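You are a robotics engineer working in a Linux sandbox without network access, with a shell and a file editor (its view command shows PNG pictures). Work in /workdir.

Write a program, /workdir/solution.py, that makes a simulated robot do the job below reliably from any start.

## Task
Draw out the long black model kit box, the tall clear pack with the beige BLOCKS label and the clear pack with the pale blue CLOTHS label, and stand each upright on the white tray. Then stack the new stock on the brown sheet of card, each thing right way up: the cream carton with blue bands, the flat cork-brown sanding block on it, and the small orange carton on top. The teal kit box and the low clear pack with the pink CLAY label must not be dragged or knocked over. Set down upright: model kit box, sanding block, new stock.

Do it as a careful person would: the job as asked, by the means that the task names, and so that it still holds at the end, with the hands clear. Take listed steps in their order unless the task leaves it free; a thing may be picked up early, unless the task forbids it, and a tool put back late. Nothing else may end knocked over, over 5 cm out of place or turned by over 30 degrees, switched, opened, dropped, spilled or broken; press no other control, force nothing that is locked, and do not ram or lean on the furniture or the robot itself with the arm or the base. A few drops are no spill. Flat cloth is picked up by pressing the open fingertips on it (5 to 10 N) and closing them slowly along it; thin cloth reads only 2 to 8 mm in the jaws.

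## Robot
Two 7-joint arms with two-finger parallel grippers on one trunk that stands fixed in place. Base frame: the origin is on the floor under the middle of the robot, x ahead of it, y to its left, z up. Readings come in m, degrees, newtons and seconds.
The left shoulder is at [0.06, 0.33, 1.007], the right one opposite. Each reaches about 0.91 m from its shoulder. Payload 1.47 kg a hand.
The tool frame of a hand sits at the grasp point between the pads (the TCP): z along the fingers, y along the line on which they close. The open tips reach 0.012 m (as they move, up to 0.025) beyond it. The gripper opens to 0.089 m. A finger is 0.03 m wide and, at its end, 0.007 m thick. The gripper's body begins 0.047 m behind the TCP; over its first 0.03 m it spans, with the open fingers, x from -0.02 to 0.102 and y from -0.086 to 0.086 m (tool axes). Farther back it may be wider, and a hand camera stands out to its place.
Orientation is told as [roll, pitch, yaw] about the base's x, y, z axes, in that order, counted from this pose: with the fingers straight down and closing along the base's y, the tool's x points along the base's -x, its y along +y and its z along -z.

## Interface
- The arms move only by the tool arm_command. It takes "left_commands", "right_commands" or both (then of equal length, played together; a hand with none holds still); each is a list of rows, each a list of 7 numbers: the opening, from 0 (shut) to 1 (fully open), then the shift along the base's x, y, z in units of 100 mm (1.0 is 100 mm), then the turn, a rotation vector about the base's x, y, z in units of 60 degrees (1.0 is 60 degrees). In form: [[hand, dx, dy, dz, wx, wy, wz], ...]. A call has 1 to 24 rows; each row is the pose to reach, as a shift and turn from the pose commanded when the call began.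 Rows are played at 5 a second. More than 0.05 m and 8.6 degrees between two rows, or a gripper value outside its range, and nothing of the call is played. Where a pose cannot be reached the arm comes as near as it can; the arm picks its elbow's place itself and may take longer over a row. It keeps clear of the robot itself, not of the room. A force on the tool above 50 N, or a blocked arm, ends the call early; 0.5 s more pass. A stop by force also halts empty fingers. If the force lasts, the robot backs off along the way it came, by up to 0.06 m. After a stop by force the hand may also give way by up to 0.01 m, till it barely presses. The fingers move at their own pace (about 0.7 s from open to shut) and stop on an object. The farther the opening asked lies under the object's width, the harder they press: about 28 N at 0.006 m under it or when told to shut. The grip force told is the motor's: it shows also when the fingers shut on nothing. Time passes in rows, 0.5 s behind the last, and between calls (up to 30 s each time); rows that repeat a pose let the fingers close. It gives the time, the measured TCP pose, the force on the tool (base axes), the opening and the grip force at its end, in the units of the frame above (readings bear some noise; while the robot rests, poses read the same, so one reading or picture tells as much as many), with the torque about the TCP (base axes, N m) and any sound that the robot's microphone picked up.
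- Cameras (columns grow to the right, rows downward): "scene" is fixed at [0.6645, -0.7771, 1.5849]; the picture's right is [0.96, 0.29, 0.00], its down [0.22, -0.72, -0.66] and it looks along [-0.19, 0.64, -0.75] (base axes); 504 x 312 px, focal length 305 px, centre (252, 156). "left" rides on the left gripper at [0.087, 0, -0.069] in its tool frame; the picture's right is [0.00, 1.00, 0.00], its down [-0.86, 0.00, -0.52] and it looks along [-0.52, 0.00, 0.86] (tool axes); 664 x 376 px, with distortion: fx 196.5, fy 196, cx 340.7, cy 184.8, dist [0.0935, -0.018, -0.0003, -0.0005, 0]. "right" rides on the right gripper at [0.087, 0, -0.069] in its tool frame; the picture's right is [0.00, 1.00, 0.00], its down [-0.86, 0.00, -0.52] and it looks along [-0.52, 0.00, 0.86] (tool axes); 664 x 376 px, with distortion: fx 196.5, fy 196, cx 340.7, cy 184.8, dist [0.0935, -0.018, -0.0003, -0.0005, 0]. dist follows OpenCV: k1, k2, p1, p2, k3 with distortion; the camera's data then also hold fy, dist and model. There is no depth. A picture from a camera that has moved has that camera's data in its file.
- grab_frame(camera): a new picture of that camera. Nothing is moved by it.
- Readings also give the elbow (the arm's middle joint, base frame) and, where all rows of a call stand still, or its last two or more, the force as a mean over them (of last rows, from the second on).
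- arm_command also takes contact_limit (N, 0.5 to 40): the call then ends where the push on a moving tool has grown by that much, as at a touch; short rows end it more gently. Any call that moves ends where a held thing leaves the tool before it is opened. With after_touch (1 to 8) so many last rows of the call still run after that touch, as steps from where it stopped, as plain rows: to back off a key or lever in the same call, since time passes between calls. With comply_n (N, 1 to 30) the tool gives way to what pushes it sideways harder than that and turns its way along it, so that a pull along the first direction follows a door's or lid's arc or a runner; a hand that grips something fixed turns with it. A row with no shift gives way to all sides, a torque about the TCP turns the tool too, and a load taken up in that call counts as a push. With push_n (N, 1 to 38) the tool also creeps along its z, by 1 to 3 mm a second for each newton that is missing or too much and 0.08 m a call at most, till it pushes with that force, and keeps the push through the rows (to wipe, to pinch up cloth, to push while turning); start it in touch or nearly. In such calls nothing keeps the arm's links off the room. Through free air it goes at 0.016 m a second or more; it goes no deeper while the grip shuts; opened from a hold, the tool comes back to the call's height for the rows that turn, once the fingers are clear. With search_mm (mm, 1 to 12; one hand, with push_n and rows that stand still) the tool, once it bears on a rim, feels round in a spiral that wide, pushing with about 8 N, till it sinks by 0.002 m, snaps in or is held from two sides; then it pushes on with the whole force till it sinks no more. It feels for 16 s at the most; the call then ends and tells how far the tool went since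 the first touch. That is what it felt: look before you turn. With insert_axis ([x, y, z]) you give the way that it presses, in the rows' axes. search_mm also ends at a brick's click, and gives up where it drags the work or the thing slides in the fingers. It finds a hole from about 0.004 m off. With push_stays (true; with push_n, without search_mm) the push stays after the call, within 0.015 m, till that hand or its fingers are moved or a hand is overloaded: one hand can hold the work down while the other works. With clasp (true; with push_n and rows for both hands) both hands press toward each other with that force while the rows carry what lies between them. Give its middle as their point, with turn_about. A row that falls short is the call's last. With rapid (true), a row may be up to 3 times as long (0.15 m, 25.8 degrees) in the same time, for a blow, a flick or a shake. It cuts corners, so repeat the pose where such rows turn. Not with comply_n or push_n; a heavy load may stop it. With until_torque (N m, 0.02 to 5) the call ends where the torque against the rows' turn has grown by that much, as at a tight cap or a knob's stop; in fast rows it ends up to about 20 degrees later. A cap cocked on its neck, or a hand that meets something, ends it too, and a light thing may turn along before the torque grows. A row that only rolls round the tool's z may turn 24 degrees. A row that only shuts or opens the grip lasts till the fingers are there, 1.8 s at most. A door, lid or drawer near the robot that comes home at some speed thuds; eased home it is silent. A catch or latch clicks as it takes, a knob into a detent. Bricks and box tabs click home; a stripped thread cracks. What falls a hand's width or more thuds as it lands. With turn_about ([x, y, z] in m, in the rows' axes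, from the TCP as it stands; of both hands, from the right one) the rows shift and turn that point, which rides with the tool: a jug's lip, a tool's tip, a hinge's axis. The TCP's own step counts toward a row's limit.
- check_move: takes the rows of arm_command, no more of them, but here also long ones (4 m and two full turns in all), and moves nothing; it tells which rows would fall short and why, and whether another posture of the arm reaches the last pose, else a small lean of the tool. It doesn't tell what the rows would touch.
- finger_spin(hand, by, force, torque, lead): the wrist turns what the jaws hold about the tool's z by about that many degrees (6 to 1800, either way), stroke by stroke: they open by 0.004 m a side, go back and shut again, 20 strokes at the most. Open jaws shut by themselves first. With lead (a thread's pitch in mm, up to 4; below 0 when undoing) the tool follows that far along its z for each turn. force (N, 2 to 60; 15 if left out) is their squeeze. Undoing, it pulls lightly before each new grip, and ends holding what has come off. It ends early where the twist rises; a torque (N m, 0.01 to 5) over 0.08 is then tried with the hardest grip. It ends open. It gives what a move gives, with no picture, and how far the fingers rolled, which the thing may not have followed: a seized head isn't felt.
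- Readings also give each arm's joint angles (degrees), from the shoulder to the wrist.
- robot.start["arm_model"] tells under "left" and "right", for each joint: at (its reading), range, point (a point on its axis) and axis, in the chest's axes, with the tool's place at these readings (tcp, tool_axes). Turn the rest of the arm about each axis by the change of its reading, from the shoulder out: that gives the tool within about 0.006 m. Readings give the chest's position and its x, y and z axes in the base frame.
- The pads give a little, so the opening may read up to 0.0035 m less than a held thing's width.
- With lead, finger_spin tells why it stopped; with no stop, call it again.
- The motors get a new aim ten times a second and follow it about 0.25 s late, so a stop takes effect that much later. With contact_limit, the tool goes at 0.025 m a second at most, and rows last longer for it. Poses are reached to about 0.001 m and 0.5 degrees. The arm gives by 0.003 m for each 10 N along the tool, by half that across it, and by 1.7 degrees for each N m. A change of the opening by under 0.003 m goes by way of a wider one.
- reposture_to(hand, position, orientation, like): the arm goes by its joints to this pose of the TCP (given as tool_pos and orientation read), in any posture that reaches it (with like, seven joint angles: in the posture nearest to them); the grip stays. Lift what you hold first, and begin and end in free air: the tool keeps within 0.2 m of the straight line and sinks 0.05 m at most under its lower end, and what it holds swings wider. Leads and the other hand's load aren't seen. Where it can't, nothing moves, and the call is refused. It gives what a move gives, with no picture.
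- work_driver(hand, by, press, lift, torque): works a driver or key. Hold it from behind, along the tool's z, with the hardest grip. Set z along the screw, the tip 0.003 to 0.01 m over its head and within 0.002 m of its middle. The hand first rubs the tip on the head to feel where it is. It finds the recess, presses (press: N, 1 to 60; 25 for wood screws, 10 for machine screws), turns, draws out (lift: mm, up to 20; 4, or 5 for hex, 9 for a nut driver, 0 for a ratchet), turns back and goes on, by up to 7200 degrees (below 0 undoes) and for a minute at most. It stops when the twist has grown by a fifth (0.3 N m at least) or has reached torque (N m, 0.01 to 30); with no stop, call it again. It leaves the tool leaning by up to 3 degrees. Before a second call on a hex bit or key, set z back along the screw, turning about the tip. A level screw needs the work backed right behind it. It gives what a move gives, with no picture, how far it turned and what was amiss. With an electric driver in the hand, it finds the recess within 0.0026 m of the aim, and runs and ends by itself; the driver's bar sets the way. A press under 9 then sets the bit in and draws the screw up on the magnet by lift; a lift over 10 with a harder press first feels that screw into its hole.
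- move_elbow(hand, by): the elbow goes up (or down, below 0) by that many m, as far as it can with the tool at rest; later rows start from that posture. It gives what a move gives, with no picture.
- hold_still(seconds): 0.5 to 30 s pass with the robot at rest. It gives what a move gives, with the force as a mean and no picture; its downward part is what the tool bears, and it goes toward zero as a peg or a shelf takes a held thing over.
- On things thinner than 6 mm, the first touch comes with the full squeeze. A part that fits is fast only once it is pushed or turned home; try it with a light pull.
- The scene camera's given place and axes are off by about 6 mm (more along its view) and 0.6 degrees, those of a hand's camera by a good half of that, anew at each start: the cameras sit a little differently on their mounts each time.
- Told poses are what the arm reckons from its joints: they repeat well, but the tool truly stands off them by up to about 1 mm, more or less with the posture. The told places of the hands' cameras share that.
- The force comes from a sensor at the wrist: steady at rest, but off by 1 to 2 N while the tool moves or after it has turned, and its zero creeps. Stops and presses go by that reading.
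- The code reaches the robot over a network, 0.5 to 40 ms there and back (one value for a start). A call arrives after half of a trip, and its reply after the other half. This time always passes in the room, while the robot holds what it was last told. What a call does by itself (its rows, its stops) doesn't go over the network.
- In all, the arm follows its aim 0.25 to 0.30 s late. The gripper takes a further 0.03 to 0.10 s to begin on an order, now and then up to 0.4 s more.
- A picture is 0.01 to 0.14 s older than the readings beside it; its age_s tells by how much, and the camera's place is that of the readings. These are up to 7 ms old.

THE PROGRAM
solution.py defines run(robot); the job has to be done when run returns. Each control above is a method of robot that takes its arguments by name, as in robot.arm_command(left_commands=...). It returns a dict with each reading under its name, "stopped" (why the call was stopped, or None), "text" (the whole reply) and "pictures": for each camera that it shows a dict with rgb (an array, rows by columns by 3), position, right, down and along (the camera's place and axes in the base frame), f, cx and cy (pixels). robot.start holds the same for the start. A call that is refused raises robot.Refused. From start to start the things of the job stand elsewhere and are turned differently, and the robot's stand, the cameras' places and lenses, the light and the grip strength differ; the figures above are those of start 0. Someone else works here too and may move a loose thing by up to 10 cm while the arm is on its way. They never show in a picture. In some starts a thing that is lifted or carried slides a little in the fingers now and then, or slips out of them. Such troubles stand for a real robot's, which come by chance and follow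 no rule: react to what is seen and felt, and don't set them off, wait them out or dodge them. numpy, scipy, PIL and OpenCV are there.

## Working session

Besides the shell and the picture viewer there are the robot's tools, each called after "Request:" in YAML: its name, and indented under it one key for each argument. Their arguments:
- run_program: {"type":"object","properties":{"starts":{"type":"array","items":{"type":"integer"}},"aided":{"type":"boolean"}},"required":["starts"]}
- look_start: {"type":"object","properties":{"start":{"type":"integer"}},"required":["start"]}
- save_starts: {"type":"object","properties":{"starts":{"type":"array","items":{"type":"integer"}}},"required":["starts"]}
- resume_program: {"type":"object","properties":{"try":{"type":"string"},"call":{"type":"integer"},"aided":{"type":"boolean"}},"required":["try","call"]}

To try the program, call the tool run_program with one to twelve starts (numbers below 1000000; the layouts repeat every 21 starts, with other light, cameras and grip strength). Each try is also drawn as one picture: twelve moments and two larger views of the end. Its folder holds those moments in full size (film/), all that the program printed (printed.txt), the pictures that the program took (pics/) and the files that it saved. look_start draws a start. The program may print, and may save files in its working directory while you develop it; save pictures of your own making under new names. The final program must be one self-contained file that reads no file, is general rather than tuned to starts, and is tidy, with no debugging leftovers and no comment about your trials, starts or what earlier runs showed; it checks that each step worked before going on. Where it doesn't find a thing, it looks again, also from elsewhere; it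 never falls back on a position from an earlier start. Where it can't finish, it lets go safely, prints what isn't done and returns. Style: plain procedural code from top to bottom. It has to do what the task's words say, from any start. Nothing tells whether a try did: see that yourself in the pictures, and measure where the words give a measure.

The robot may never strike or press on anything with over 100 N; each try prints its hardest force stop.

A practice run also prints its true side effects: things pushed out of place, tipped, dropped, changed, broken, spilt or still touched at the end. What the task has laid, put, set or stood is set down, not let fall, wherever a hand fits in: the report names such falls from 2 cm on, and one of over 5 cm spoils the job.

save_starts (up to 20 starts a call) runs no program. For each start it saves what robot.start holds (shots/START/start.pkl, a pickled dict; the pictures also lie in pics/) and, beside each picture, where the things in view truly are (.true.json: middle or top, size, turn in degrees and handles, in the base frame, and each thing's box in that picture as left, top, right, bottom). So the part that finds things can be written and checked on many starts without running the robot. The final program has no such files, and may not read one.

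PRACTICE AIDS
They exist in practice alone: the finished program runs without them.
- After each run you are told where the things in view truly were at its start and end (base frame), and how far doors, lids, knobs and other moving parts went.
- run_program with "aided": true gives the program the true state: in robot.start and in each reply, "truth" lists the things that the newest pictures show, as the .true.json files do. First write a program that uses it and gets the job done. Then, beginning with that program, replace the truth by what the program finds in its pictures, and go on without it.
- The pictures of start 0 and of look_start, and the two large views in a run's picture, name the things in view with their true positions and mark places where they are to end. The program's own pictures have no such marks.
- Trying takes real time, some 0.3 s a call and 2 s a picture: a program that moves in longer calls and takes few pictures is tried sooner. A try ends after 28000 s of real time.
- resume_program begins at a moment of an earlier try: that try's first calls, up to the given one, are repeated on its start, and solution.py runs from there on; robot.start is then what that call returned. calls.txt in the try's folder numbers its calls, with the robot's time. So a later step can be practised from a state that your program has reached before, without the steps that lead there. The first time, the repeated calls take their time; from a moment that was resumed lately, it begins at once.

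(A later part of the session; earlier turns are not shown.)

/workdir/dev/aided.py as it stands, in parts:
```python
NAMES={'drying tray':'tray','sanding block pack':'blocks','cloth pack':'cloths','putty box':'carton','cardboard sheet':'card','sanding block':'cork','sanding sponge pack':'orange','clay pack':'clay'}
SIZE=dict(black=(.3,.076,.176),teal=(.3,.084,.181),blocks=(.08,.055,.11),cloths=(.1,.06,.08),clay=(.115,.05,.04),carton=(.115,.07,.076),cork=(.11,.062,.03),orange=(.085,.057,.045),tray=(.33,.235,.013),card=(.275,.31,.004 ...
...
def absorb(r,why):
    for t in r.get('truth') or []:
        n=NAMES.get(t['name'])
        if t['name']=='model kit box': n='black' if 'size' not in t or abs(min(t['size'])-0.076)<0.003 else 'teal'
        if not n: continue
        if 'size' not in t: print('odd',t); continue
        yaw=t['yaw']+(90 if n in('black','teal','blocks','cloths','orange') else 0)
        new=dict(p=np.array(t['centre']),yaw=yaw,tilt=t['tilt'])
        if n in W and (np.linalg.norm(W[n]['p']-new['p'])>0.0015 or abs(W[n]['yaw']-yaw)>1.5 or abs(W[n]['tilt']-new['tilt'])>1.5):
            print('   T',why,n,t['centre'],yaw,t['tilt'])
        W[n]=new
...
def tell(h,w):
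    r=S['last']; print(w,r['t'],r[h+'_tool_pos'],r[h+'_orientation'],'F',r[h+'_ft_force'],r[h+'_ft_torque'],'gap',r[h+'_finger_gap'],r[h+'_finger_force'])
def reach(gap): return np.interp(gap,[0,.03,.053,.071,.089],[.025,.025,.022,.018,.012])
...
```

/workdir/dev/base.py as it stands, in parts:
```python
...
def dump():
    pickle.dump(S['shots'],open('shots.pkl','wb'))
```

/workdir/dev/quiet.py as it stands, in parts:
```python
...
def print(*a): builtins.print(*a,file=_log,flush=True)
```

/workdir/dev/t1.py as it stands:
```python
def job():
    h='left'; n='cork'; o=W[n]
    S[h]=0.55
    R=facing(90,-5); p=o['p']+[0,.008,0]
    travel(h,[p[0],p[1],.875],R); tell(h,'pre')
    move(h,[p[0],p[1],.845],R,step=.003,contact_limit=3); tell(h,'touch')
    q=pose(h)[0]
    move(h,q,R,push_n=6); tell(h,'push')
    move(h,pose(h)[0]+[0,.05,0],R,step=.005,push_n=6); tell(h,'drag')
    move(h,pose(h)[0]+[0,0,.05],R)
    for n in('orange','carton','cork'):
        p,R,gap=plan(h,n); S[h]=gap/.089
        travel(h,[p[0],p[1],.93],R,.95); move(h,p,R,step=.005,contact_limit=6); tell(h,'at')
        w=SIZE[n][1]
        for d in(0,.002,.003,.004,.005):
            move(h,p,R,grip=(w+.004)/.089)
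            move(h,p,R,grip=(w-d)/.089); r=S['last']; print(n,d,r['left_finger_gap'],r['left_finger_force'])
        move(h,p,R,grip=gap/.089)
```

```bash
cd /workdir; cat runs/006*/log.txt | cut -c1-140
```

```text
pre 10.1 [0.67, 0.2639, 0.8756] [0.0, -5.1, -90.1] F [-0.4, -0.1, 0.2] [0.05, -0.04, -0.03] gap 0.0489 0.1
stopped stopped in row 10 (left hand): the force on the tool changed by as much as was asked; the commanded pose now lies on the row's line,
touch 12.7 [0.6694, 0.2632, 0.8534] [-0.1, -5.1, -90.1] F [0.4, 0.3, 0.5] [0.0, 0.04, 0.0] gap 0.0489 0.1
push 13.4 [0.6695, 0.2632, 0.8533] [-0.1, -5.1, -90.1] F [-0.5, 0.1, 3.4] [0.04, 0.11, 0.01] gap 0.0491 1.1
   T mv cork [0.674, 0.297, 0.816] -6.0 2
drag 16.0 [0.6707, 0.3126, 0.8528] [0.2, -4.6, -90.2] F [0.1, -1.3, 7.9] [0.08, 0.15, -0.01] gap 0.0497 1.3
   T mv cork [0.674, 0.298, 0.815] -6.0 0
plan orange [0.664 0.627 0.828] (0.075, np.float64(0.0421529767080902), np.float64(0.038), 0, 0)
at 27.9 [0.6645, 0.6274, 0.8268] [-0.2, 0.1, 158.3] F [0.1, 0.0, -0.1] [-0.01, 0.01, 0.0] gap 0.0748 0.1
orange 0 0.0567 0.1
orange 0.002 0.0567 4.3
orange 0.003 0.0564 8.2
orange 0.004 0.0564 10.2
orange 0.005 0.0559 13.3
plan carton [0.525 0.511 0.842] (0.08800000000000001, np.float64(0.08064949580337041), np.float64(0.052), 0, 0)
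at 49.5 [0.5254, 0.5107, 0.8419] [-0.1, 0.1, 169.1] F [-0.4, 0.1, 0.0] [0.0, -0.05, 0.0] gap 0.0883 0.0
carton 0 0.0705 0.2
carton 0.002 0.0691 7.3
carton 0.003 0.0691 9.5
carton 0.004 0.0691 10.5
carton 0.005 0.0689 15.6
plan cork [0.674 0.298 0.827] (0.08, np.float64(0.01612667213523967), np.float64(0.023), 0, 0)
at 72.0 [0.674, 0.2975, 0.827] [0.0, -0.1, 174.3] F [-0.3, -0.1, -0.1] [0.02, -0.05, 0.0] gap 0.0805 0.0
cork 0 0.0624 0.6
cork 0.002 0.0621 7.7
cork 0.003 0.0621 10.5
cork 0.004 0.0624 12.9
cork 0.005 0.0621 18.3
real 104.80636096000671
pre 10.1 [0.5446, 0.1828, 0.875] [0.1, -4.9, -90.1] F [0.7, -0.5, -1.1] [0.02, -0.03, 0.03] gap 0.0488 0.0
stopped stopped in row 10 (left hand): the force on the tool changed by as much as was asked; the commanded pose now lies on the row's line,
touch 12.6 [0.5443, 0.1828, 0.8537] [0.0, -5.3, -90.1] F [-0.2, 0.1, 0.4] [0.01, -0.03, 0.0] gap 0.0488 0.0
push 13.4 [0.5439, 0.1828, 0.8536] [-0.1, -4.7, -90.1] F [-0.7, 0.4, 3.7] [0.08, -0.09, 0.04] gap 0.0491 0.3
   T mv cork [0.545, 0.215, 0.816] 8.0 3
drag 16.1 [0.5449, 0.2319, 0.8539] [0.3, -5.2, -89.9] F [0.6, -1.1, 7.4] [0.07, -0.02, -0.04] gap 0.0491 1.0
   T mv cork [0.544, 0.216, 0.815] 8.0 0
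plan orange [0.42  0.235 0.828] (0.075, np.float64(0.013722195527961164), np.float64(0.038), 0, 0)
at 29.0 [0.4207, 0.2354, 0.8276] [-0.1, -0.1, 119.1] F [0.0, -0.3, -0.3] [0.04, 0.0, -0.01] gap 0.0748 0.2
orange 0 0.0568 0.1
   T mv orange [0.419, 0.234, 0.823] 119.0 0
orange 0.002 0.0568 3.0
orange 0.003 0.0564 6.9
   T mv orange [0.421, 0.235, 0.823] 119.0 0
orange 0.004 0.0564 8.4
orange 0.005 0.0564 9.9
plan carton [0.532 0.433 0.842] (0.08800000000000001, np.float64(0.11232361944254192), np.float64(0.052), 0, 0)
at 49.1 [0.5319, 0.4319, 0.8424] [0.0, 0.3, 112.9] F [0.1, 0.0, 0.2] [0.01, 0.03, 0.0] gap 0.0876 0.2
carton 0 0.07 0.7
carton 0.002 0.0695 4.2
carton 0.003 0.0692 6.5
carton 0.004 0.0692 10.2
carton 0.005 0.0689 12.7
plan cork [0.544 0.216 0.827] (0.08, np.float64(0.03420896338365679), np.float64(0.023), 0, 0)
at 71.7 [0.5447, 0.2161, 0.8268] [0.3, -0.1, -172.1] F [-0.4, -0.1, 0.2] [0.02, -0.06, 0.0] gap 0.0796 0.0
cork 0 0.0621 0.9
cork 0.002 0.0621 3.4
cork 0.003 0.0621 8.7
cork 0.004 0.0621 10.8
cork 0.005 0.0621 13.2
real 103.57950329780579
pre 10.3 [0.6699, 0.264, 0.875] [-0.2, -5.2, -90.0] F [2.3, -0.2, -1.2] [-0.02, 0.38, -0.02] gap 0.0488 0.0
stopped stopped in row 10 (left hand): the force on the tool changed by as much as was asked; the commanded pose now lies on the row's line,
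touch 12.9 [0.6706, 0.2636, 0.8544] [0.2, -4.9, -90.0] F [-0.3, -0.1, 0.5] [0.03, 0.02, 0.0] gap 0.0488 0.5
push 13.7 [0.6705, 0.2635, 0.8543] [-0.1, -5.1, -90.0] F [-0.5, -0.3, 3.9] [0.09, -0.05, 0.03] gap 0.0488 0.4
   T mv cork [0.673, 0.296, 0.816] -6.0 1
drag 16.2 [0.6708, 0.3133, 0.8541] [0.0, -4.9, -90.0] F [-0.9, -1.1, 6.9] [0.08, 0.08, 0.0] gap 0.0492 1.0
plan orange [0.664 0.627 0.828] (0.075, np.float64(0.04133187272350843), np.float64(0.038), 0, 0)
at 28.1 [0.6642, 0.6272, 0.8267] [-0.2, -0.1, 157.1] F [-0.3, 0.2, 0.1] [-0.03, -0.05, -0.01] gap 0.0748 0.1
orange 0 0.0568 0.2
orange 0.002 0.0568 3.9
orange 0.003 0.0564 5.2
orange 0.004 0.0564 6.9
orange 0.005 0.056 10.6
plan carton [0.525 0.511 0.842] (0.08800000000000001, np.float64(0.08107893198174809), np.float64(0.052), 0, 0)
at 48.5 [0.5257, 0.511, 0.8421] [0.2, -0.2, 169.3] F [0.0, 0.0, 0.0] [-0.01, -0.01, 0.0] gap 0.0884 0.1
carton 0 0.0704 0.3
   T mv carton [0.527, 0.511, 0.838] -11.0 0
carton 0.002 0.0696 5.0
carton 0.003 0.0696 5.8
carton 0.004 0.0696 8.2
   T mv carton [0.528, 0.511, 0.838] -11.0 0
carton 0.005 0.0692 11.0
plan cork [0.673 0.296 0.827] (0.08, np.float64(0.014126672135239667), np.float64(0.023), 0, 0)
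at 71.6 [0.6724, 0.2954, 0.8265] [0.0, 0.1, 174.4] F [0.0, 0.3, -0.6] [-0.05, 0.03, 0.0] gap 0.08 0.1
cork 0 0.062 0.4
cork 0.002 0.062 5.0
cork 0.003 0.062 7.9
cork 0.004 0.062 11.1
cork 0.005 0.062 13.5
real 106.35775113105774
```

```bash
cd /workdir; grep -h "^shut" runs/005*/log.txt | awk '$(NF-1)>0.074{print $(NF-1),$NF}' | tr '\n' ';'; python3 -c "
import pickle,cv2,numpy as np,glob
S=pickle.load(open('runs/005_start1/shots.pkl','rb'))
T={s['tag']:s for s in S}
tags=['drawn','pre black','over black','near black','pre blocks','over blocks','near cloths','placed cloths','at carton','over carton','over cork','near cork','over orange','placed orange','check']
ims=[]
for t in tags:
    im=cv2.resize(T[t]['pic']['rgb'][:,:,::-1],None,fx=.75,fy=.75,interpolation=cv2.INTER_AREA); cv2.putText(im,t,(170,275),0,.6,(0,0,255),2); ims.append(im)
cv2.imwrite('v/b.png',np.vstack([np.hstack(ims[i:i+3]) for i in range(0,15,3)]))
"
```

```text
0.0752 22.3;0.0752 22.9;0.0751 20.0;0.0751 19.5;0.0753 27.6;0.0753 27.4;0.0752 27.8;0.0752 28.0;0.0752 20.7;0.0755 21.0;0.0751 22.6;0.0751 21.6;0.0753 27.8;0.0753 27.5;0.0751 28.4;0.0751 27.7;0.0753 28.0;0.0753 27.7;
```

View /workdir/v/b.png

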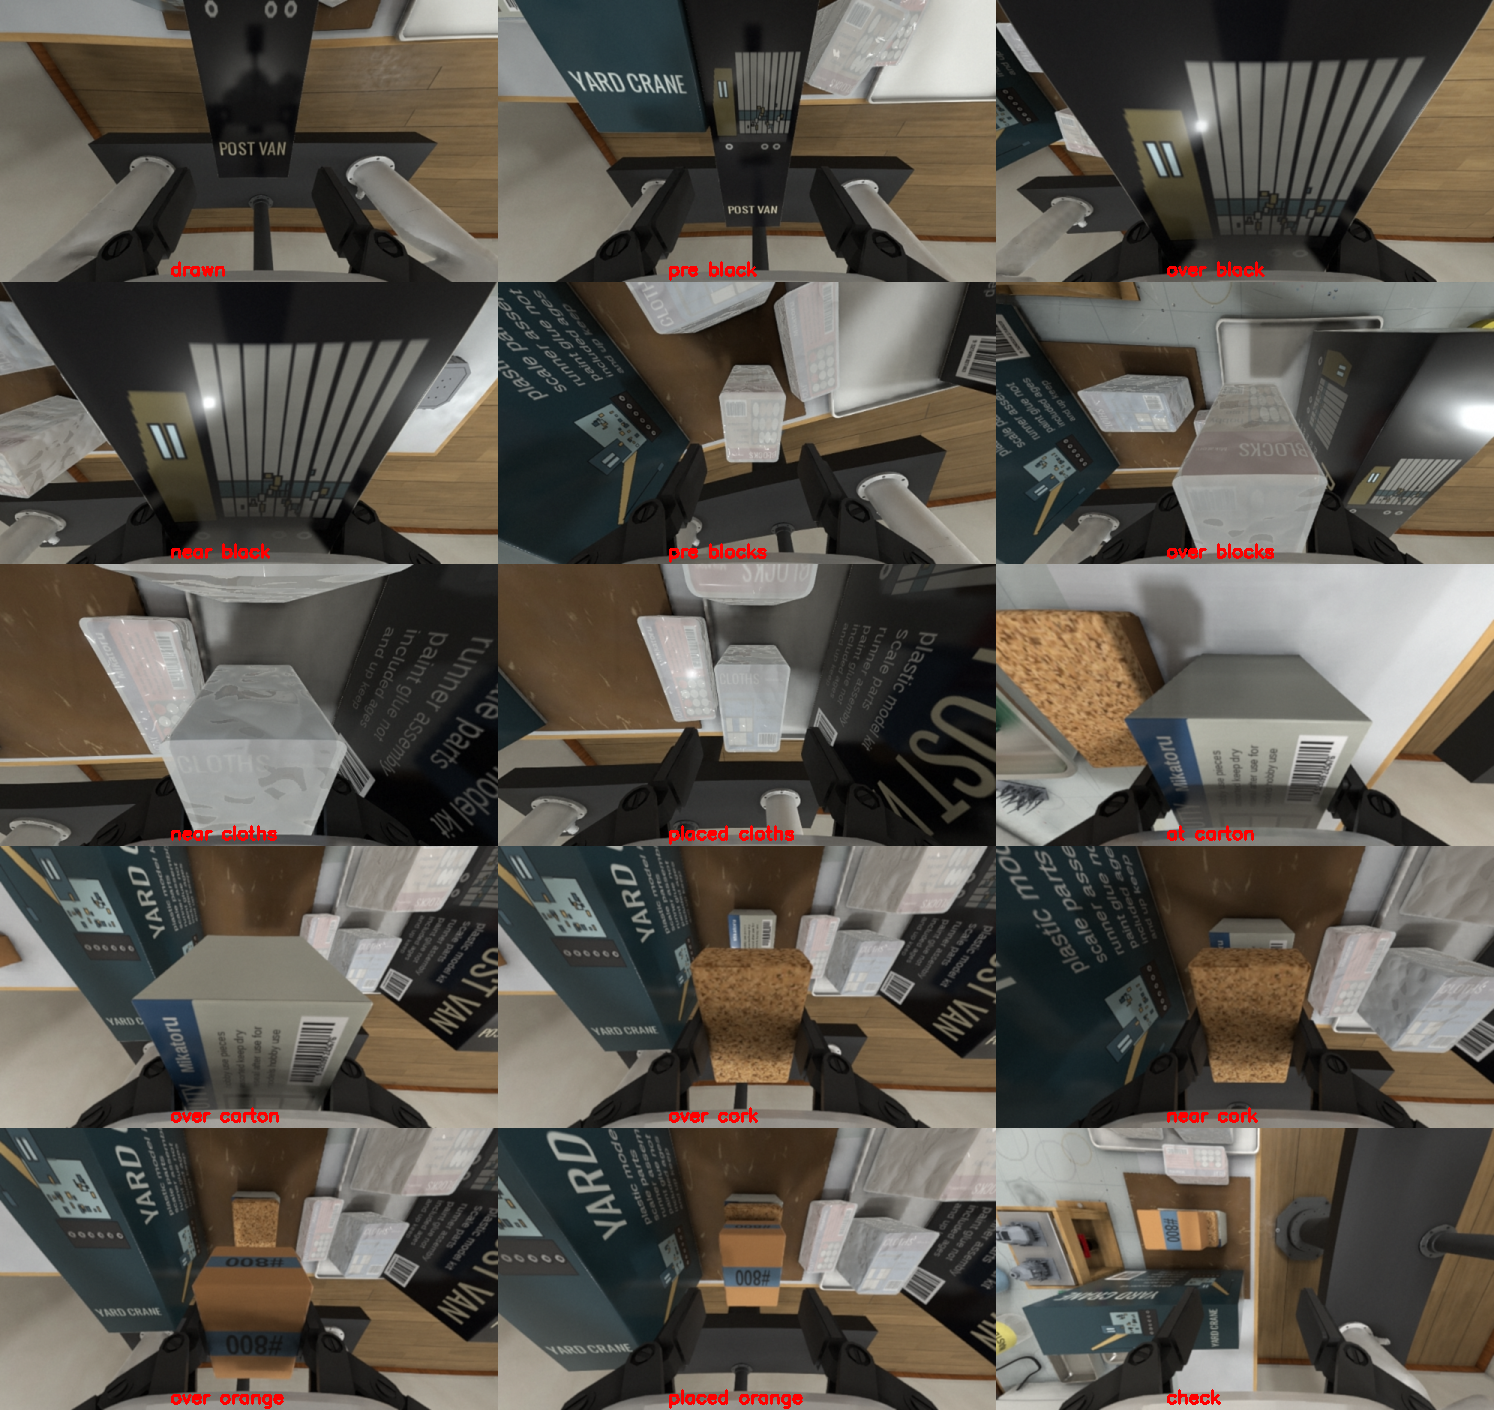

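```bash
cd /workdir; cat > dev/p1_head.py <<'E'
"""Clear three things from the card onto the tray, then stack the new stock on the card.

Every thing is a box of known size. The hand cameras find and measure the boxes by their edges
and colours, a model of the hand chooses grips that keep clear of the neighbours, and each step
is checked by sight or touch before the next one begins. Lengths are in m, angles in degrees.
"""
import itertools

import cv2
import numpy as np
from scipy.optimize import least_squares
from scipy.spatial.transform import Rotation

BENCH = 0.8
SIZE = {
    "black": (0.3, 0.076, 0.176),
    "teal": (0.3, 0.084, 0.181),
    "blocks": (0.08, 0.055, 0.11),
    "cloths": (0.1, 0.06, 0.08),
    "clay": (0.115, 0.05, 0.04),
    "cream": (0.115, 0.07, 0.076),
    "cork": (0.11, 0.062, 0.03),
    "orange": (0.085, 0.057, 0.045),
    "tray": (0.33, 0.235, 0.013),
    "card": (0.275, 0.31, 0.004),
}
FULL_GAP = 0.089
UP = np.array([0.0, 0.0, 1.0])
CORNERS = np.array(list(itertools.product((-0.5, 0.5), repeat=3)))

mount = {"left": np.zeros(6), "right": np.zeros(6)}


# ---------------------------------------------------------------- geometry

def turn(axis, degrees):
    return Rotation.from_euler(axis, degrees, degrees=True).as_matrix()


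def spin(vector):
    return cv2.Rodrigues(np.asarray(vector, float))[0]


def make_box(name, middle, axes, size=None):
    return {"name": name, "p": np.array(middle, float), "R": axes,
            "size": np.array(SIZE[name] if size is None else size)}


def corners(box):
    return box["p"] + (CORNERS * box["size"]) @ box["R"].T


def tip_reach(gap):
    """How far the fingertips stand beyond the TCP at this opening."""
    return np.interp(gap, (0.03, 0.053, 0.071, 0.089), (0.025, 0.022, 0.018, 0.012))


def hand_parts(gap):
    """The hand as convex parts, each given by its corners in the tool frame."""
    gaps = (0.0, 0.053, 0.071, 0.089)
    knuckle_y = np.interp(gap, gaps, (0.052, 0.076, 0.082, 0.087))
    knuckle_z = np.interp(gap, gaps, (-0.035, -0.05, -0.06, -0.072))
    pad, tip = gap / 2, tip_reach(gap)
    finger = [(pad, tip), (pad + 0.007, tip), (pad + 0.007, tip - 0.042), (pad, tip - 0.042)]
    rib = [(pad + 0.007, tip - 0.01), (pad + 0.015, tip - 0.01), (pad + 0.015, tip - 0.042)]
    link = [(pad, tip - 0.042), (pad + 0.018, tip - 0.042), (knuckle_y, knuckle_z + 0.008),
            (knuckle_y, knuckle_z - 0.005), (0.025, -0.08)]
    parts = [np.array([(x, side * y, z) for x in (-half, half) for y, z in outline])
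             for outline, half in ((finger, 0.016), (rib, 0.008), (link, 0.012)) for side in (-1, 1)]
    blocks = (((-0.024, 0.03), (-0.052, 0.052), (-0.15, -0.047)),
              ((-0.059, -0.03), (-0.018, 0.018), (-0.118, -0.079)),
              ((0.073, 0.11), (-0.018, 0.018), (-0.097, -0.063)),
              ((-0.042, 0.042), (-0.045, 0.045), (-0.28, -0.15)))
    return parts + [np.array(list(itertools.product(*spans))) for spans in blocks]

E
cat > dev/p2_vision.py <<'E'

# ---------------------------------------------------------------- pictures

def make_view(hand, picture, tool_p, tool_R, gap):
    """A picture with its colour cast removed and the hand masked out."""
    axes = np.array([picture[key] for key in ("right", "down", "along")])
    view = {"hand": hand, "eye": np.array(picture["position"]), "axes": axes,
            "focus": np.array([picture["f"], picture["fy"]]),
            "centre": np.array([picture["cx"], picture["cy"]]), "dist": picture["dist"]}
    rgb = picture["rgb"].astype(np.float32)
    free = np.ones(rgb.shape[:2], np.uint8)
    for part in hand_parts(gap)[:7]:
        outline = cv2.convexHull(project(view, tool_p + part @ tool_R.T, clip=False).astype(np.int32))
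        cv2.fillConvexPoly(free, outline, 0)
    free = cv2.erode(free, np.ones((17, 17), np.uint8))
    pale = rgb[(free > 0) & (rgb.min(2) > 0.72 * rgb.max(2)) & (rgb.min(2) > 70) & (rgb.max(2) < 250)]
    if len(pale) > 500:
        cast = np.median(pale / pale.mean(1, keepdims=True), axis=0)
        rgb = rgb / cast
    view["free"] = free
    view["rgb"] = cv2.GaussianBlur(rgb, (0, 0), 0.7)
    red, green, blue = cv2.split(np.log(view["rgb"] + 25))
    view["tone"] = cv2.merge([(red + green + blue) / 3, 2.5 * (red - green), (red + green) - 2 * blue])
    return view


def camera(view, error=None):
    error = mount[view["hand"]] if error is None else error
    return view["eye"] + error[:3] @ view["axes"], spin(error[3:]) @ view["axes"]


def project(view, points, error=None, clip=True):
    eye, axes = camera(view, error)
    local = (points - eye) @ axes.T
    depth = np.maximum(local[..., 2], 1e-3)
    x, y = local[..., 0] / depth, local[..., 1] / depth
    r2 = np.minimum(x * x + y * y, 4.0)
    k1, k2, p1, p2, k3 = view["dist"]
    gain = 1 + r2 * (k1 + r2 * (k2 + r2 * k3))
    bent = np.stack([x * gain + 2 * p1 * x * y + p2 * (r2 + 2 * x * x),
                     y * gain + 2 * p2 * x * y + p1 * (r2 + 2 * y * y)], -1)
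    pixels = bent * view["focus"] + view["centre"]
    if clip:
        pixels[r2 >= 4.0] = -1000
    return pixels


def sample(image, pixels):
    flat = pixels.astype(np.float32).reshape(len(pixels), -1, 2)
    values = cv2.remap(image, flat, None, cv2.INTER_LINEAR)
    return values.reshape(pixels.shape[:-1] + image.shape[2:])


def level_grid(middle, half, height, cell):
    xs = middle[0] + np.arange(-half[0], half[0], cell)
    ys = middle[1] + np.arange(-half[1], half[1], cell)
    return np.stack(np.broadcast_arrays(xs[None, :], ys[:, None], height), -1)


def rays(view, pixels, error):
    (fx, fy), (cx, cy) = view["focus"], view["centre"]
    lens = np.array([[fx, 0, cx], [0, fy, cy], [0, 0, 1]])
    flat = cv2.undistortPoints(pixels[:, None].astype(float), lens, np.array(view["dist"]))[:, 0]
    eye, axes = camera(view, error)
    way = np.c_[flat, np.ones(len(flat))] @ axes
    return eye, way / np.linalg.norm(way, axis=1, keepdims=True)


def match_spots(views, middle):
    """Pairs of pixels that show the same spot in two of the views."""
    grid = level_grid(middle, (0.45, 0.55), BENCH, 0.0012)
    sift = cv2.SIFT_create(1500, contrastThreshold=0.02)
    found = []
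    for view in views:
        pixels = project(view, grid).astype(np.float32)
        grey = np.clip(sample(view["rgb"].mean(2), pixels), 0, 255).astype(np.uint8)
        mask = cv2.erode(sample(view["free"], pixels), np.ones((11, 11), np.uint8))
        keys, looks = sift.detectAndCompute(grey, mask)
        if len(keys) > 10:
            spots = sample(pixels, np.array([key.pt for key in keys]))
            found.append((view, spots, np.array([key.angle for key in keys]), looks))
    pairs = []
    for (a, spots_a, angles_a, looks_a), (b, spots_b, angles_b, looks_b) in itertools.combinations(found, 2):
        good = np.array([(m.queryIdx, m.trainIdx) for m, n in cv2.BFMatcher().knnMatch(looks_a, looks_b, 2)
                         if m.distance < 0.8 * n.distance
                         and abs((angles_a[m.queryIdx] - angles_b[m.trainIdx] + 180) % 360 - 180) < 20])
        if len(good) > 5:
            pair = (a, spots_a[good[:, 0]], b, spots_b[good[:, 1]])
            near = np.abs(ray_misses(pair, np.zeros(6))) < 14
            if near.sum() > 5:
                pairs.append((a, pair[1][near], b, pair[3][near]))
    return pairs


def ray_misses(pair, error):
    """By how many pixels the rays to matched spots miss each other."""
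    eye_a, way_a = rays(pair[0], pair[1], error)
    eye_b, way_b = rays(pair[2], pair[3], error)
    side_a, side_b = np.cross(eye_b - eye_a, way_a), np.cross(eye_b - eye_a, way_b)
    spread = np.sqrt((side_a ** 2).sum(1) + (side_b ** 2).sum(1))
    return pair[0]["focus"][0] * (side_a * way_b).sum(1) / spread


def calibrate(hand, views, middle):
    """Find how the camera sits on its mount, from views taken with the hand turned differently."""
    pairs = match_spots(views, middle)
    usual = np.repeat([0.004, np.radians(0.4)], 3)
    scaled = np.zeros(6)
    for tolerance in (3.0, 1.0, 0.4):
        scaled = least_squares(
            lambda x: np.concatenate([ray_misses(pair, x * usual) for pair in pairs] + [0.3 * x]),
            scaled, loss="cauchy", f_scale=tolerance).x
    mount[hand] = scaled * usual
    return pairs


# ---------------------------------------------------------------- finding boxes

def hidden(view, points, boxes):
    """Which of the points lie behind one of the boxes."""
    eye = camera(view)[0]
    behind = np.zeros(points.shape[:-1], bool)
    for box in boxes:
        start = (eye - box["p"]) @ box["R"]
        way = (points - eye) @ box["R"] + 1e-9
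        half = box["size"] / 2 - 0.001
        a, b = (-half - start) / way, (half - start) / way
        enter, leave = np.minimum(a, b).max(-1), np.maximum(a, b).min(-1)
        behind |= (enter < leave) & (enter < 1) & (leave > 0)
    return behind


def edge_pieces(view, box, others):
    """Short stretches of the box's edges that the view shows: their points in the box's frame,
    their directions, which edge each is of, and whether it lies on the outline."""
    half = box["size"] / 2
    eye = (camera(view)[0] - box["p"]) @ box["R"]
    rounding = ROUNDING.get(box["name"], 0.0)
    points, ways, edges, outline = [], [], [], []
    for edge, (along, first, second) in enumerate(itertools.product(range(3), (-1, 1), (-1, 1))):
        a, b = (along + 1) % 3, (along + 2) % 3
        faces = int(first * eye[a] > half[a]) + int(second * eye[b] > half[b])
        signs = np.zeros(3)
        signs[a], signs[b] = first, second
        if faces == 0 or (box["name"] in FLAT and signs[2] < 1):
            continue
        way = np.eye(3)[along]
        out = signs / np.sqrt(2)
        if faces == 1:
            out = np.cross(way, eye - signs * half)
            out *= np.sign(out @ signs) / np.linalg.norm(out)
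        count = int(np.clip(round(half[along] / 0.011), 1, 8))
        steps = np.linspace(-1, 1, count * 8).reshape(count, 8, 1) * (half[along] - 0.004)
        points.append(signs * (half - rounding) + rounding * out + steps * way)
        ways += [way] * count
        edges += [edge] * count
        outline += [faces == 1 or box["name"] in FLAT] * count
    if not points:
        return None
    points, ways = np.concatenate(points), np.array(ways)
    placed = box["p"] + points @ box["R"].T
    pixels = project(view, placed)
    run = pixels[:, -1] - pixels[:, 0]
    length = np.linalg.norm(run, axis=1)
    keep = sample(view["free"], pixels).all(1) & ~hidden(view, placed[:, ::7], others).any(1) & (length > 3)
    if not keep.any():
        return None
    across = np.c_[-run[:, 1], run[:, 0]][keep] / length[keep, None]
    return {"points": points[keep].mean(1), "pixels": pixels[keep], "across": across,
            "edges": np.array(edges)[keep], "outline": np.array(outline)[keep], "length": length[keep]}


def edge_profiles(view, pieces, span):
    """The picture's contrast across each stretch, up to span pixels to either side of it."""
    offsets = np.arange(-span - 1, span + 1.01, 0.5)
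    pixels = pieces["pixels"][:, :, None] + offsets[:, None] * pieces["across"][:, None, None]
    tone = sample(view["tone"], pixels).mean(1)
    rows, columns = view["free"].shape
    inside = ((pixels >= 0) & (pixels <= (columns - 1, rows - 1))).all(-1)
    usable = (inside & (sample(view["free"], pixels) > 0)).all(1)
    contrast = np.linalg.norm(tone[:, 2:] - tone[:, :-2], axis=-1) * (usable[:, 2:] & usable[:, :-2])
    return offsets[1:-1], contrast


def nearest_edges(view, pieces, span):
    """For each stretch, how far off the likeliest edge in the picture lies and how clear it is."""
    offsets, contrast = edge_profiles(view, pieces, span)
    before, here, after = contrast[:, :-2], contrast[:, 1:-1], contrast[:, 2:]
    clear = here ** 2 / (here ** 2 + FAINT ** 2) * ((here >= before) & (here > after) & (before * after > 0))
    best = np.argmax(clear * here ** 0.25 * np.exp(-0.5 * (offsets[1:-1] / span) ** 2), axis=1)
    pick = np.arange(len(best)), best
    bend = np.minimum(before[pick] - 2 * here[pick] + after[pick], -1e-9)
    return offsets[1:-1][best] + np.clip(0.25 * (before[pick] - after[pick]) / bend, -0.25, 0.25), clear[pick]


def fit(box, views, others, freedom, spans=(0.008, 0.005, 0.003, 0.002)):
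    """Shift and turn the box till its edges lie on those in the pictures. freedom tells how far
    it may be off: along x, y and z in m, then about them in degrees."""
    scale = np.r_[freedom[:3], np.radians(freedom[3:])]
    total = np.zeros(6)
    for reach in spans:
        slopes, misses, weights, tolerances = [], [], [], []
        for view in views:
            pieces = edge_pieces(view, box, others)
            if pieces is None:
                continue
            arms = pieces["points"] @ box["R"].T
            placed = box["p"] + arms
            distance = np.median(np.linalg.norm(placed - view["eye"], axis=1))
            span = float(np.clip(round(reach * view["focus"][0] / distance), 2, 24))
            miss, clear = nearest_edges(view, pieces, span)
            moved = project(view, placed[:, None] + 1e-4 * np.eye(3)) - project(view, placed)[:, None]
            slope = (moved * pieces["across"][:, None]).sum(-1) / 1e-4
            noise = np.hypot(0.6, 0.0007 * np.linalg.norm(slope, axis=1))
            slopes.append(np.c_[slope, np.cross(arms, slope)] * scale)
            misses.append(miss)
            weights.append(clear * np.where(pieces["outline"], 1.0, 0.5) / noise ** 2)
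            tolerances.append(np.full(len(miss), 0.4 * span))
        if not slopes:
            break
        slope, miss, weight, tolerance = map(np.concatenate, (slopes, misses, weights, tolerances))
        step, trust = np.zeros(6), weight
        for _ in range(6):
            step = np.linalg.solve(slope.T @ (slope * trust[:, None]) + np.eye(6), slope.T @ (trust * miss) - total)
            trust = weight / (1 + ((miss - slope @ step) / tolerance) ** 2) ** 2
        total += step
        step = step * scale
        box = dict(box, p=box["p"] + step[:3], R=spin(step[3:]) @ box["R"])
    return box

FAINT = 0.025
FLAT = ("tray", "card")
ROUNDING = {"blocks": 0.004, "cloths": 0.004, "clay": 0.004, "cork": 0.003}
LEVEL = (0.01, 0.01, 0, 0, 0, 10)
LOOSE = (0.01, 0.01, 0.01, 8, 8, 10)
E
cat > dev/data.py <<'E'
import pickle,glob,sys,time
import numpy as np
exec(open('/workdir/dev/p1_head.py').read()); exec(open('/workdir/dev/p2_vision.py').read())
NAMES={'drying tray':'tray','sanding block pack':'blocks','cloth pack':'cloths','putty box':'cream','cardboard sheet':'card','sanding block':'cork','sanding sponge pack':'orange','clay pack':'clay'}
def boxes(truth):
    W={}
    for t in truth or []:
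        n=NAMES.get(t['name'])
        if t['name']=='model kit box': n='black' if 'size' not in t or abs(min(t['size'])-0.076)<0.003 else 'teal'
        if not n or 'size' not in t: continue
        R=turn('z',t['yaw']+(90 if n in('black','teal','blocks','cloths','orange') else 0))
        if n=='clay': R=turn('x',t['tilt'])@R
        W[n]=make_box(n,t['centre'],R); W[n]['tilt']=t['tilt']
    return W
def toview(s):
    h=s['cam']; r=s['read']
    R=turn('xyz',r[h+'_orientation'])@np.diag([-1.,1,-1])
    v=make_view(h,s['pic'],np.array(r[h+'_tool_pos']),R,r[h+'_finger_gap']); v['tag']=s['tag']; v['tool']=(np.array(r[h+'_tool_pos']),R)
    return v
def load(run):
    S=pickle.load(open(run+'/shots.pkl','rb')); W={}
    for s in S[:8]: W.update(boxes(s['truth']))
    for s in S:
        W.update(boxes(s['truth'])); s['W']=dict(W)
    return S
def err(b,t):
    a=np.degrees(np.arctan2(b['R'][1,0],b['R'][0,0])-np.arctan2(t['R'][1,0],t['R'][0,0]))
    return np.r_[(b['p']-t['p'])*1000,(a+90)%180-90]
def solids(W,n): return [b for m,b in W.items() if m!=n and m not in FLAT]
def draw(v,bs,k=1.0,col=(0,255,0)):
    im=cv2.resize(np.clip(v['rgb'],0,255).astype(np.uint8)[:,:,::-1]//(2-v['free'][:,:,None]),None,fx=k,fy=k,interpolation=cv2.INTER_CUBIC)
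    for b in bs:
        pc=edge_pieces(v,b,[o for o in bs if o is not b and o['name'] not in FLAT and o['name']!=b['name']])
        if pc is None: continue
        for px in pc['pixels'][:,::2].reshape(-1,2): cv2.circle(im,tuple(int(round((c+.5)*k-.5)) for c in px),0,b.get('col',col),-1)
    return im
np.set_printoptions(precision=2,suppress=True,linewidth=160)
E
cat > dev/tcal.py <<'E'
exec(open('/workdir/dev/data.py').read())
E={}; M={}
for run in sorted(glob.glob('/workdir/runs/00[45]_*')):
    S=load(run); W=S[0]['W']; V={}
    for h,mid in(('left',(.55,.3)),('right',(.55,-.2))):
        V[h]=[toview(s) for s in S if s['cam']==h and s['tag']=='survey']
        t=time.time(); pairs=calibrate(h,V[h],mid); m=np.concatenate([ray_misses(p,mount[h]) for p in pairs])
        print(run[-8:],h,mount[h][:3]*1000,np.degrees(mount[h][3:]),len(m),np.median(abs(m)).round(2),round(time.time()-t,1))
    M[run]=dict(mount)
    for n in W:
        vs=V['left' if n in('cream','cork','orange','teal') else 'right']
        b=fit(W[n],vs,solids(W,n),LOOSE); E.setdefault(n,[]).append(err(b,W[n]))
for n in E: print(n,np.mean(E[n],0),np.std(E[n],0),np.abs(E[n]).max(0))
pickle.dump(M,open('/workdir/dev/mounts.pkl','wb'))
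cv2.imwrite('/workdir/v/a.png',np.vstack([draw(v,list(W.values()),2) for v in (V['left'][1],V['right'][2])]))
E
python3 dev/tcal.py
```

```text
4_start0 left [-2.47 -2.01 -5.37] [-0.18  0.12  0.13] 213 0.19 1.3
4_start0 right [-3.37  0.04 -2.13] [-0.13 -0.25  0.02] 228 0.26 1.3
5_start1 left [1.35 3.14 4.86] [ 0.07 -0.17  0.18] 363 0.16 1.5
5_start1 right [1.03 0.26 3.6 ] [ 0.3  -0.34 -0.09] 335 0.18 1.2
_start11 left [ 2.88  2.44 -4.5 ] [-0.16 -0.29 -0.24] 344 0.13 1.5
_start11 right [0.87 4.03 2.93] [ 0.04 -0.15 -0.28] 276 0.22 1.2
_start14 left [0.45 0.   2.12] [ 0.01 -0.2  -0.13] 288 0.17 1.5
_start14 right [3.77 1.8  1.14] [-0.02  0.36 -0.  ] 164 0.18 1.3
_start16 left [ 0.8  -0.81 -0.51] [-0.31 -0.19  0.34] 407 0.13 1.2
_start16 right [1.78 2.11 1.7 ] [ 0.13 -0.23 -0.19] 336 0.21 1.3
_start19 left [-2.56 -0.36  0.32] [-0.4  -0.08 -0.16] 429 0.14 1.2
_start19 right [ 2.96  0.07 -1.63] [0.   0.   0.11] 347 0.25 1.3
5_start2 left [ 2.34  0.89 -0.27] [-0.02 -0.01  0.03] 328 0.16 1.5
5_start2 right [-3.07  0.85  6.32] [ 0.07 -0.12 -0.14] 290 0.21 1.3
5_start4 left [-1.64  1.23 -1.1 ] [-0.71 -0.26 -0.23] 255 0.11 1.4
5_start4 right [-3.46 -0.68 -1.02] [-0.45 -0.15 -0.16] 320 0.28 1.4
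5_start7 left [ 2.21 -2.03  1.7 ] [ 0.19  0.06 -0.11] 272 0.13 0.9
5_start7 right [ 0.98 -2.62  0.84] [ 0.08 -0.24 -0.26] 298 0.23 0.9
5_start8 left [-0.31  1.32  1.46] [0.3  0.18 0.14] 357 0.15 1.3
5_start8 right [ 1.7  -0.05  3.82] [-0.43  0.31  0.02] 276 0.25 1.0
black [ 0.25  1.46 -0.69  0.19] [1.42 1.17 1.87 0.25] [2.37 3.05 4.3  0.59]
tray [-1.05  0.65  0.38 -0.07] [0.86 1.16 2.37 0.28] [2.63 2.15 6.1  0.66]
blocks [-0.   -0.69  6.75 -0.25] [1.67 3.12 4.12 1.  ] [ 3.46  5.55 15.88  1.72]
cloths [ 0.62 -2.87  9.61  0.32] [1.41 1.67 3.78 0.93] [ 3.38  4.85 17.01  2.79]
cream [-0.03  0.11 -0.84  0.04] [0.91 1.16 2.9  0.48] [2.1  2.3  6.39 0.86]
card [ 0.66 -0.02 -2.82 -0.02] [1.66 1.15 2.86 0.07] [3.06 2.01 7.73 0.12]
cork [ 0.51  0.05 -2.71  0.03] [0.92 1.48 3.85 0.57] [ 2.09  2.08 11.81  1.09]
orange [ 0.2   0.61 -3.15 -0.02] [1.46 1.6  2.58 0.58] [2.15 2.75 7.19 0.98]
teal [-0.23 -0.82 -0.73  0.23] [0.68 1.55 2.87 0.23] [1.94 3.14 6.73 0.62]
clay [ 0.47 -1.1   6.12  0.15] [0.99 1.4  3.13 0.38] [ 1.56  3.62 13.81  0.63]
```

View /workdir/v/a.png

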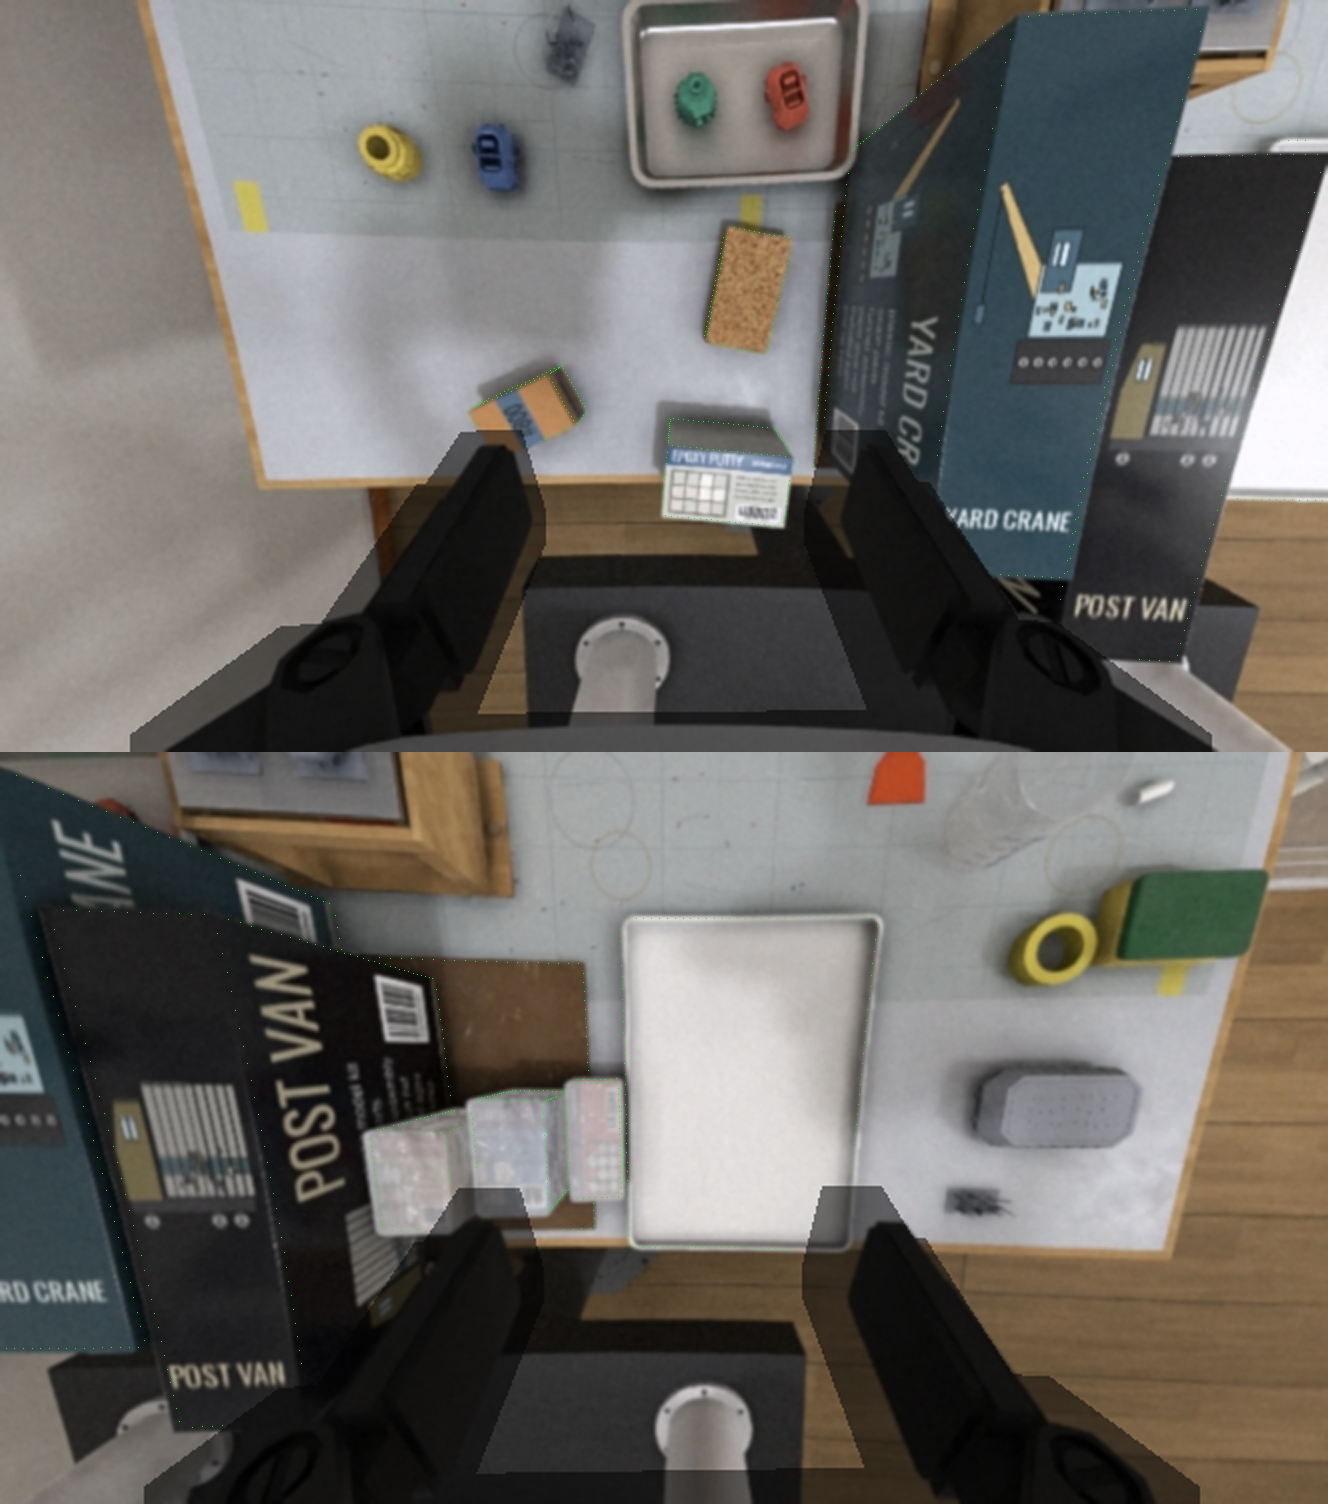

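```bash
cd /workdir; python3 - <<'E'
s=open('dev/p2_vision.py').read()
s=s.replace('''    red, green, blue = cv2.split(np.log(view["rgb"] + 25))
    view["tone"] = cv2.merge([(red + green + blue) / 3, 2.5 * (red - green), (red + green) - 2 * blue])
''','''    red, green, blue = cv2.split(view["rgb"])
    view["tone"] = cv2.merge([(red + green + blue) / 3, 2 * (red - green), (red + green) - 2 * blue])
''')
s=s.replace('''    contrast = np.linalg.norm(tone[:, 2:] - tone[:, :-2], axis=-1) * (usable[:, 2:] & usable[:, :-2])
    return offsets[1:-1], contrast
''','''    contrast = np.linalg.norm(tone[:, 2:] - tone[:, :-2], axis=-1) * (usable[:, 2:] & usable[:, :-2])
    return offsets[1:-1], contrast / (tone[..., 0].mean(1, keepdims=True) + 25)
''')
open('dev/p2_vision.py','w').write(s)
E
cat > dev/tfit.py <<'E'
exec(open('/workdir/dev/data.py').read())
M=pickle.load(open('/workdir/dev/mounts.pkl','rb')); E={}
rng=np.random.default_rng(0)
for run in M:
    S=load(run); mount.update(M[run])
    V={h:[toview(s) for s in S if s['cam']==h and s['tag']=='survey'] for h in mount}; W=S[0]['W']
    for n in W:
        vs=V['left' if n in('cream','cork','orange','teal') else 'right']
        for nm,fr in(('L',LOOSE),('l',LEVEL)):
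            b=fit(W[n],vs,solids(W,n),fr); E.setdefault('survey'+nm+' '+n,[]).append(err(b,W[n]))
    for s in S:
        t=s['tag'].split()
        if t[0] in('pre','at','near','placed'):
            n=t[1].replace('carton','cream'); W=s['W']; v=toview(s)
            b=dict(W[n]); b['p']=b['p']+np.r_[rng.normal(size=2)*.002,0]
            b=fit(b,[v],solids(W,n),(.005,.002,.01,1,6,1) if t[0]=='near' else LEVEL); E.setdefault(s['tag'],[]).append(err(b,W[n]))
for n in sorted(E): print(n.ljust(16),np.mean(E[n],0).round(1),np.std(E[n],0).round(1),np.abs(E[n]).max(0).round(1))
E
python3 dev/tfit.py
```

```text
at blocks        [ 0.6 -0.8  0.  -0.1] [1.1 1.5 0.  2.1] [2.1 2.4 0.  5.1]
at carton        [-0.6  0.2  0.   0.4] [1.3 1.8 0.  0.9] [2.5 5.2 0.  2.7]
at cloths        [ 0.7 -0.2  0.  -1.4] [1.3 0.8 0.  2.2] [2.3 1.9 0.  6.2]
at cork          [-0.4 -0.5  0.   0. ] [1.4 1.  0.  0.7] [4.2 3.2 0.  1.9]
at orange        [-1.6 -1.3  0.  -0.7] [0.9 2.5 0.  1.1] [3.9 4.3 0.  2.5]
near black       [-0.1  0.5 -0.2 -0.1] [1.4 1.6 0.5 0.2] [3.  2.6 1.5 0.4]
near blocks      [-0.1 -1.3  0.3 -0.1] [1.4 1.  3.5 0.1] [2.6 2.7 5.3 0.2]
near carton      [-1.8 -0.4 -2.7  0.1] [1.6 0.9 1.9 0.2] [5.2 1.7 5.1 0.5]
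near cloths      [ 0.6 -0.8  0.5 -0.1] [1.3 1.  2.1 0.2] [2.3 2.7 3.9 0.4]
near cork        [-1.2 -0.2 -0.9  0. ] [1.7 0.9 2.9 0.1] [4.3 1.3 6.8 0.2]
near orange      [-3.6  0.3 -0.8 -0.1] [2.6 2.8 4.4 0.1] [9.6 4.9 9.6 0.3]
placed black     [ 0.5 -0.8  0.  -0. ] [3.3 1.2 0.  0.3] [7.3 2.8 0.  0.6]
placed blocks    [ 0.6 -0.8  0.  -0.5] [1.  1.1 0.  0.9] [1.9 3.6 0.  2. ]
placed carton    [-0.6 -0.5  0.   0. ] [1.2 1.2 0.  0.4] [2.4 2.  0.  0.8]
placed cloths    [ 0.8 -0.2  0.  -1.8] [1.3 0.9 0.  0.6] [2.4 1.6 0.  3.5]
placed cork      [ 1.4  0.5  0.  -0. ] [1.7 1.5 0.  0.4] [4.7 3.3 0.  1. ]
placed orange    [-2.  -0.1  0.   0.2] [2.2 1.1 0.  0.6] [6.6 1.9 0.  1.5]
pre black        [-1.7 -0.5  0.   0.1] [4.1 1.5 0.  0.7] [11.1  5.2  0.   1.7]
pre blocks       [ 0.6 -0.4  0.  -1.2] [1.2 1.2 0.  1.3] [1.9 2.2 0.  3. ]
pre carton       [-0.7  0.4  0.  -0. ] [0.9 1.6 0.  0.4] [2.2 4.2 0.  0.8]
pre cloths       [ 0.9 -0.1  0.  -0.7] [1.4 0.8 0.  1.2] [2.6 1.6 0.  2.4]
pre cork         [-0.1 -0.9  0.   0.1] [0.6 1.2 0.  0.4] [1.1 3.6 0.  1. ]
pre orange       [-0.5 -0.9  0.  -0.1] [1.  2.1 0.  0.6] [2.  3.6 0.  1.7]
surveyL black    [ 0.3  0.9 -0.1  0.2] [1.4 1.4 1.8 0.3] [2.4 2.5 4.5 0.7]
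surveyL blocks   [-0.   0.   5.3 -0.3] [1.3 2.4 2.7 0.8] [ 3.   4.6 10.6  1.8]
surveyL card     [ 0.5 -1.  -0.5 -0. ] [1.4 1.2 2.2 0.1] [2.2 2.7 4.7 0.1]
surveyL clay     [ 0.2 -1.1  5.   0.1] [1.1 1.2 3.  0.3] [ 1.8  3.3 12.7  0.6]
surveyL cloths   [ 0.4 -1.3  6.6  0.1] [1.2 1.3 2.4 0.3] [ 2.5  3.6 10.7  0.7]
surveyL cork     [ 0.4 -0.1 -3.1 -0.1] [0.9 1.5 3.4 0.3] [ 1.7  2.7 10.7  0.7]
surveyL cream    [-0.1 -0.  -1.3  0.2] [0.9 1.2 3.  0.4] [1.8 2.5 7.6 0.7]
surveyL orange   [-0.1  0.6 -4.  -0. ] [1.3 1.7 3.9 0.5] [ 2.7  3.1 13.5  0.9]
surveyL teal     [ 0.1 -0.9 -0.2  0.1] [0.6 1.9 3.3 0.2] [1.3 4.  6.7 0.4]
surveyL tray     [-0.8  0.2 -0.2 -0.1] [1.1 1.1 2.3 0.2] [2.5 1.8 5.4 0.6]
surveyl black    [0.4 0.4 0.  0.1] [1.6 1.1 0.  0.4] [2.6 2.3 0.  0.8]
surveyl blocks   [-0.1 -0.3  0.  -0.4] [1.5 2.2 0.  0.9] [3.  4.1 0.  2. ]
surveyl card     [ 0.3 -1.2  0.  -0. ] [1.4 1.1 0.  0.1] [2.5 2.9 0.  0.2]
surveyl clay     [ 0.6 -0.4  0.   0.1] [1.4 0.9 0.  0.3] [2.6 1.8 0.  0.7]
surveyl cloths   [ 0.8 -0.4  0.   0.2] [1.6 1.9 0.  0.5] [3.4 3.5 0.  1.2]
surveyl cork     [-0.3  0.5  0.  -0.1] [0.9 1.4 0.  0.5] [2.  2.8 0.  1. ]
surveyl cream    [-0.1  0.1  0.   0. ] [0.9 1.5 0.  0.6] [1.5 3.2 0.  1. ]
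surveyl orange   [ 0.1 -0.4  0.   0.2] [1.  1.6 0.  0.6] [1.6 3.6 0.  1.1]
surveyl teal     [ 0.2 -1.2  0.   0. ] [0.7 1.7 0.  0.2] [1.3 3.1 0.  0.4]
surveyl tray     [-0.2 -0.6  0.   0.1] [1.4 1.2 0.  0.1] [2.5 2.2 0.  0.2]
```

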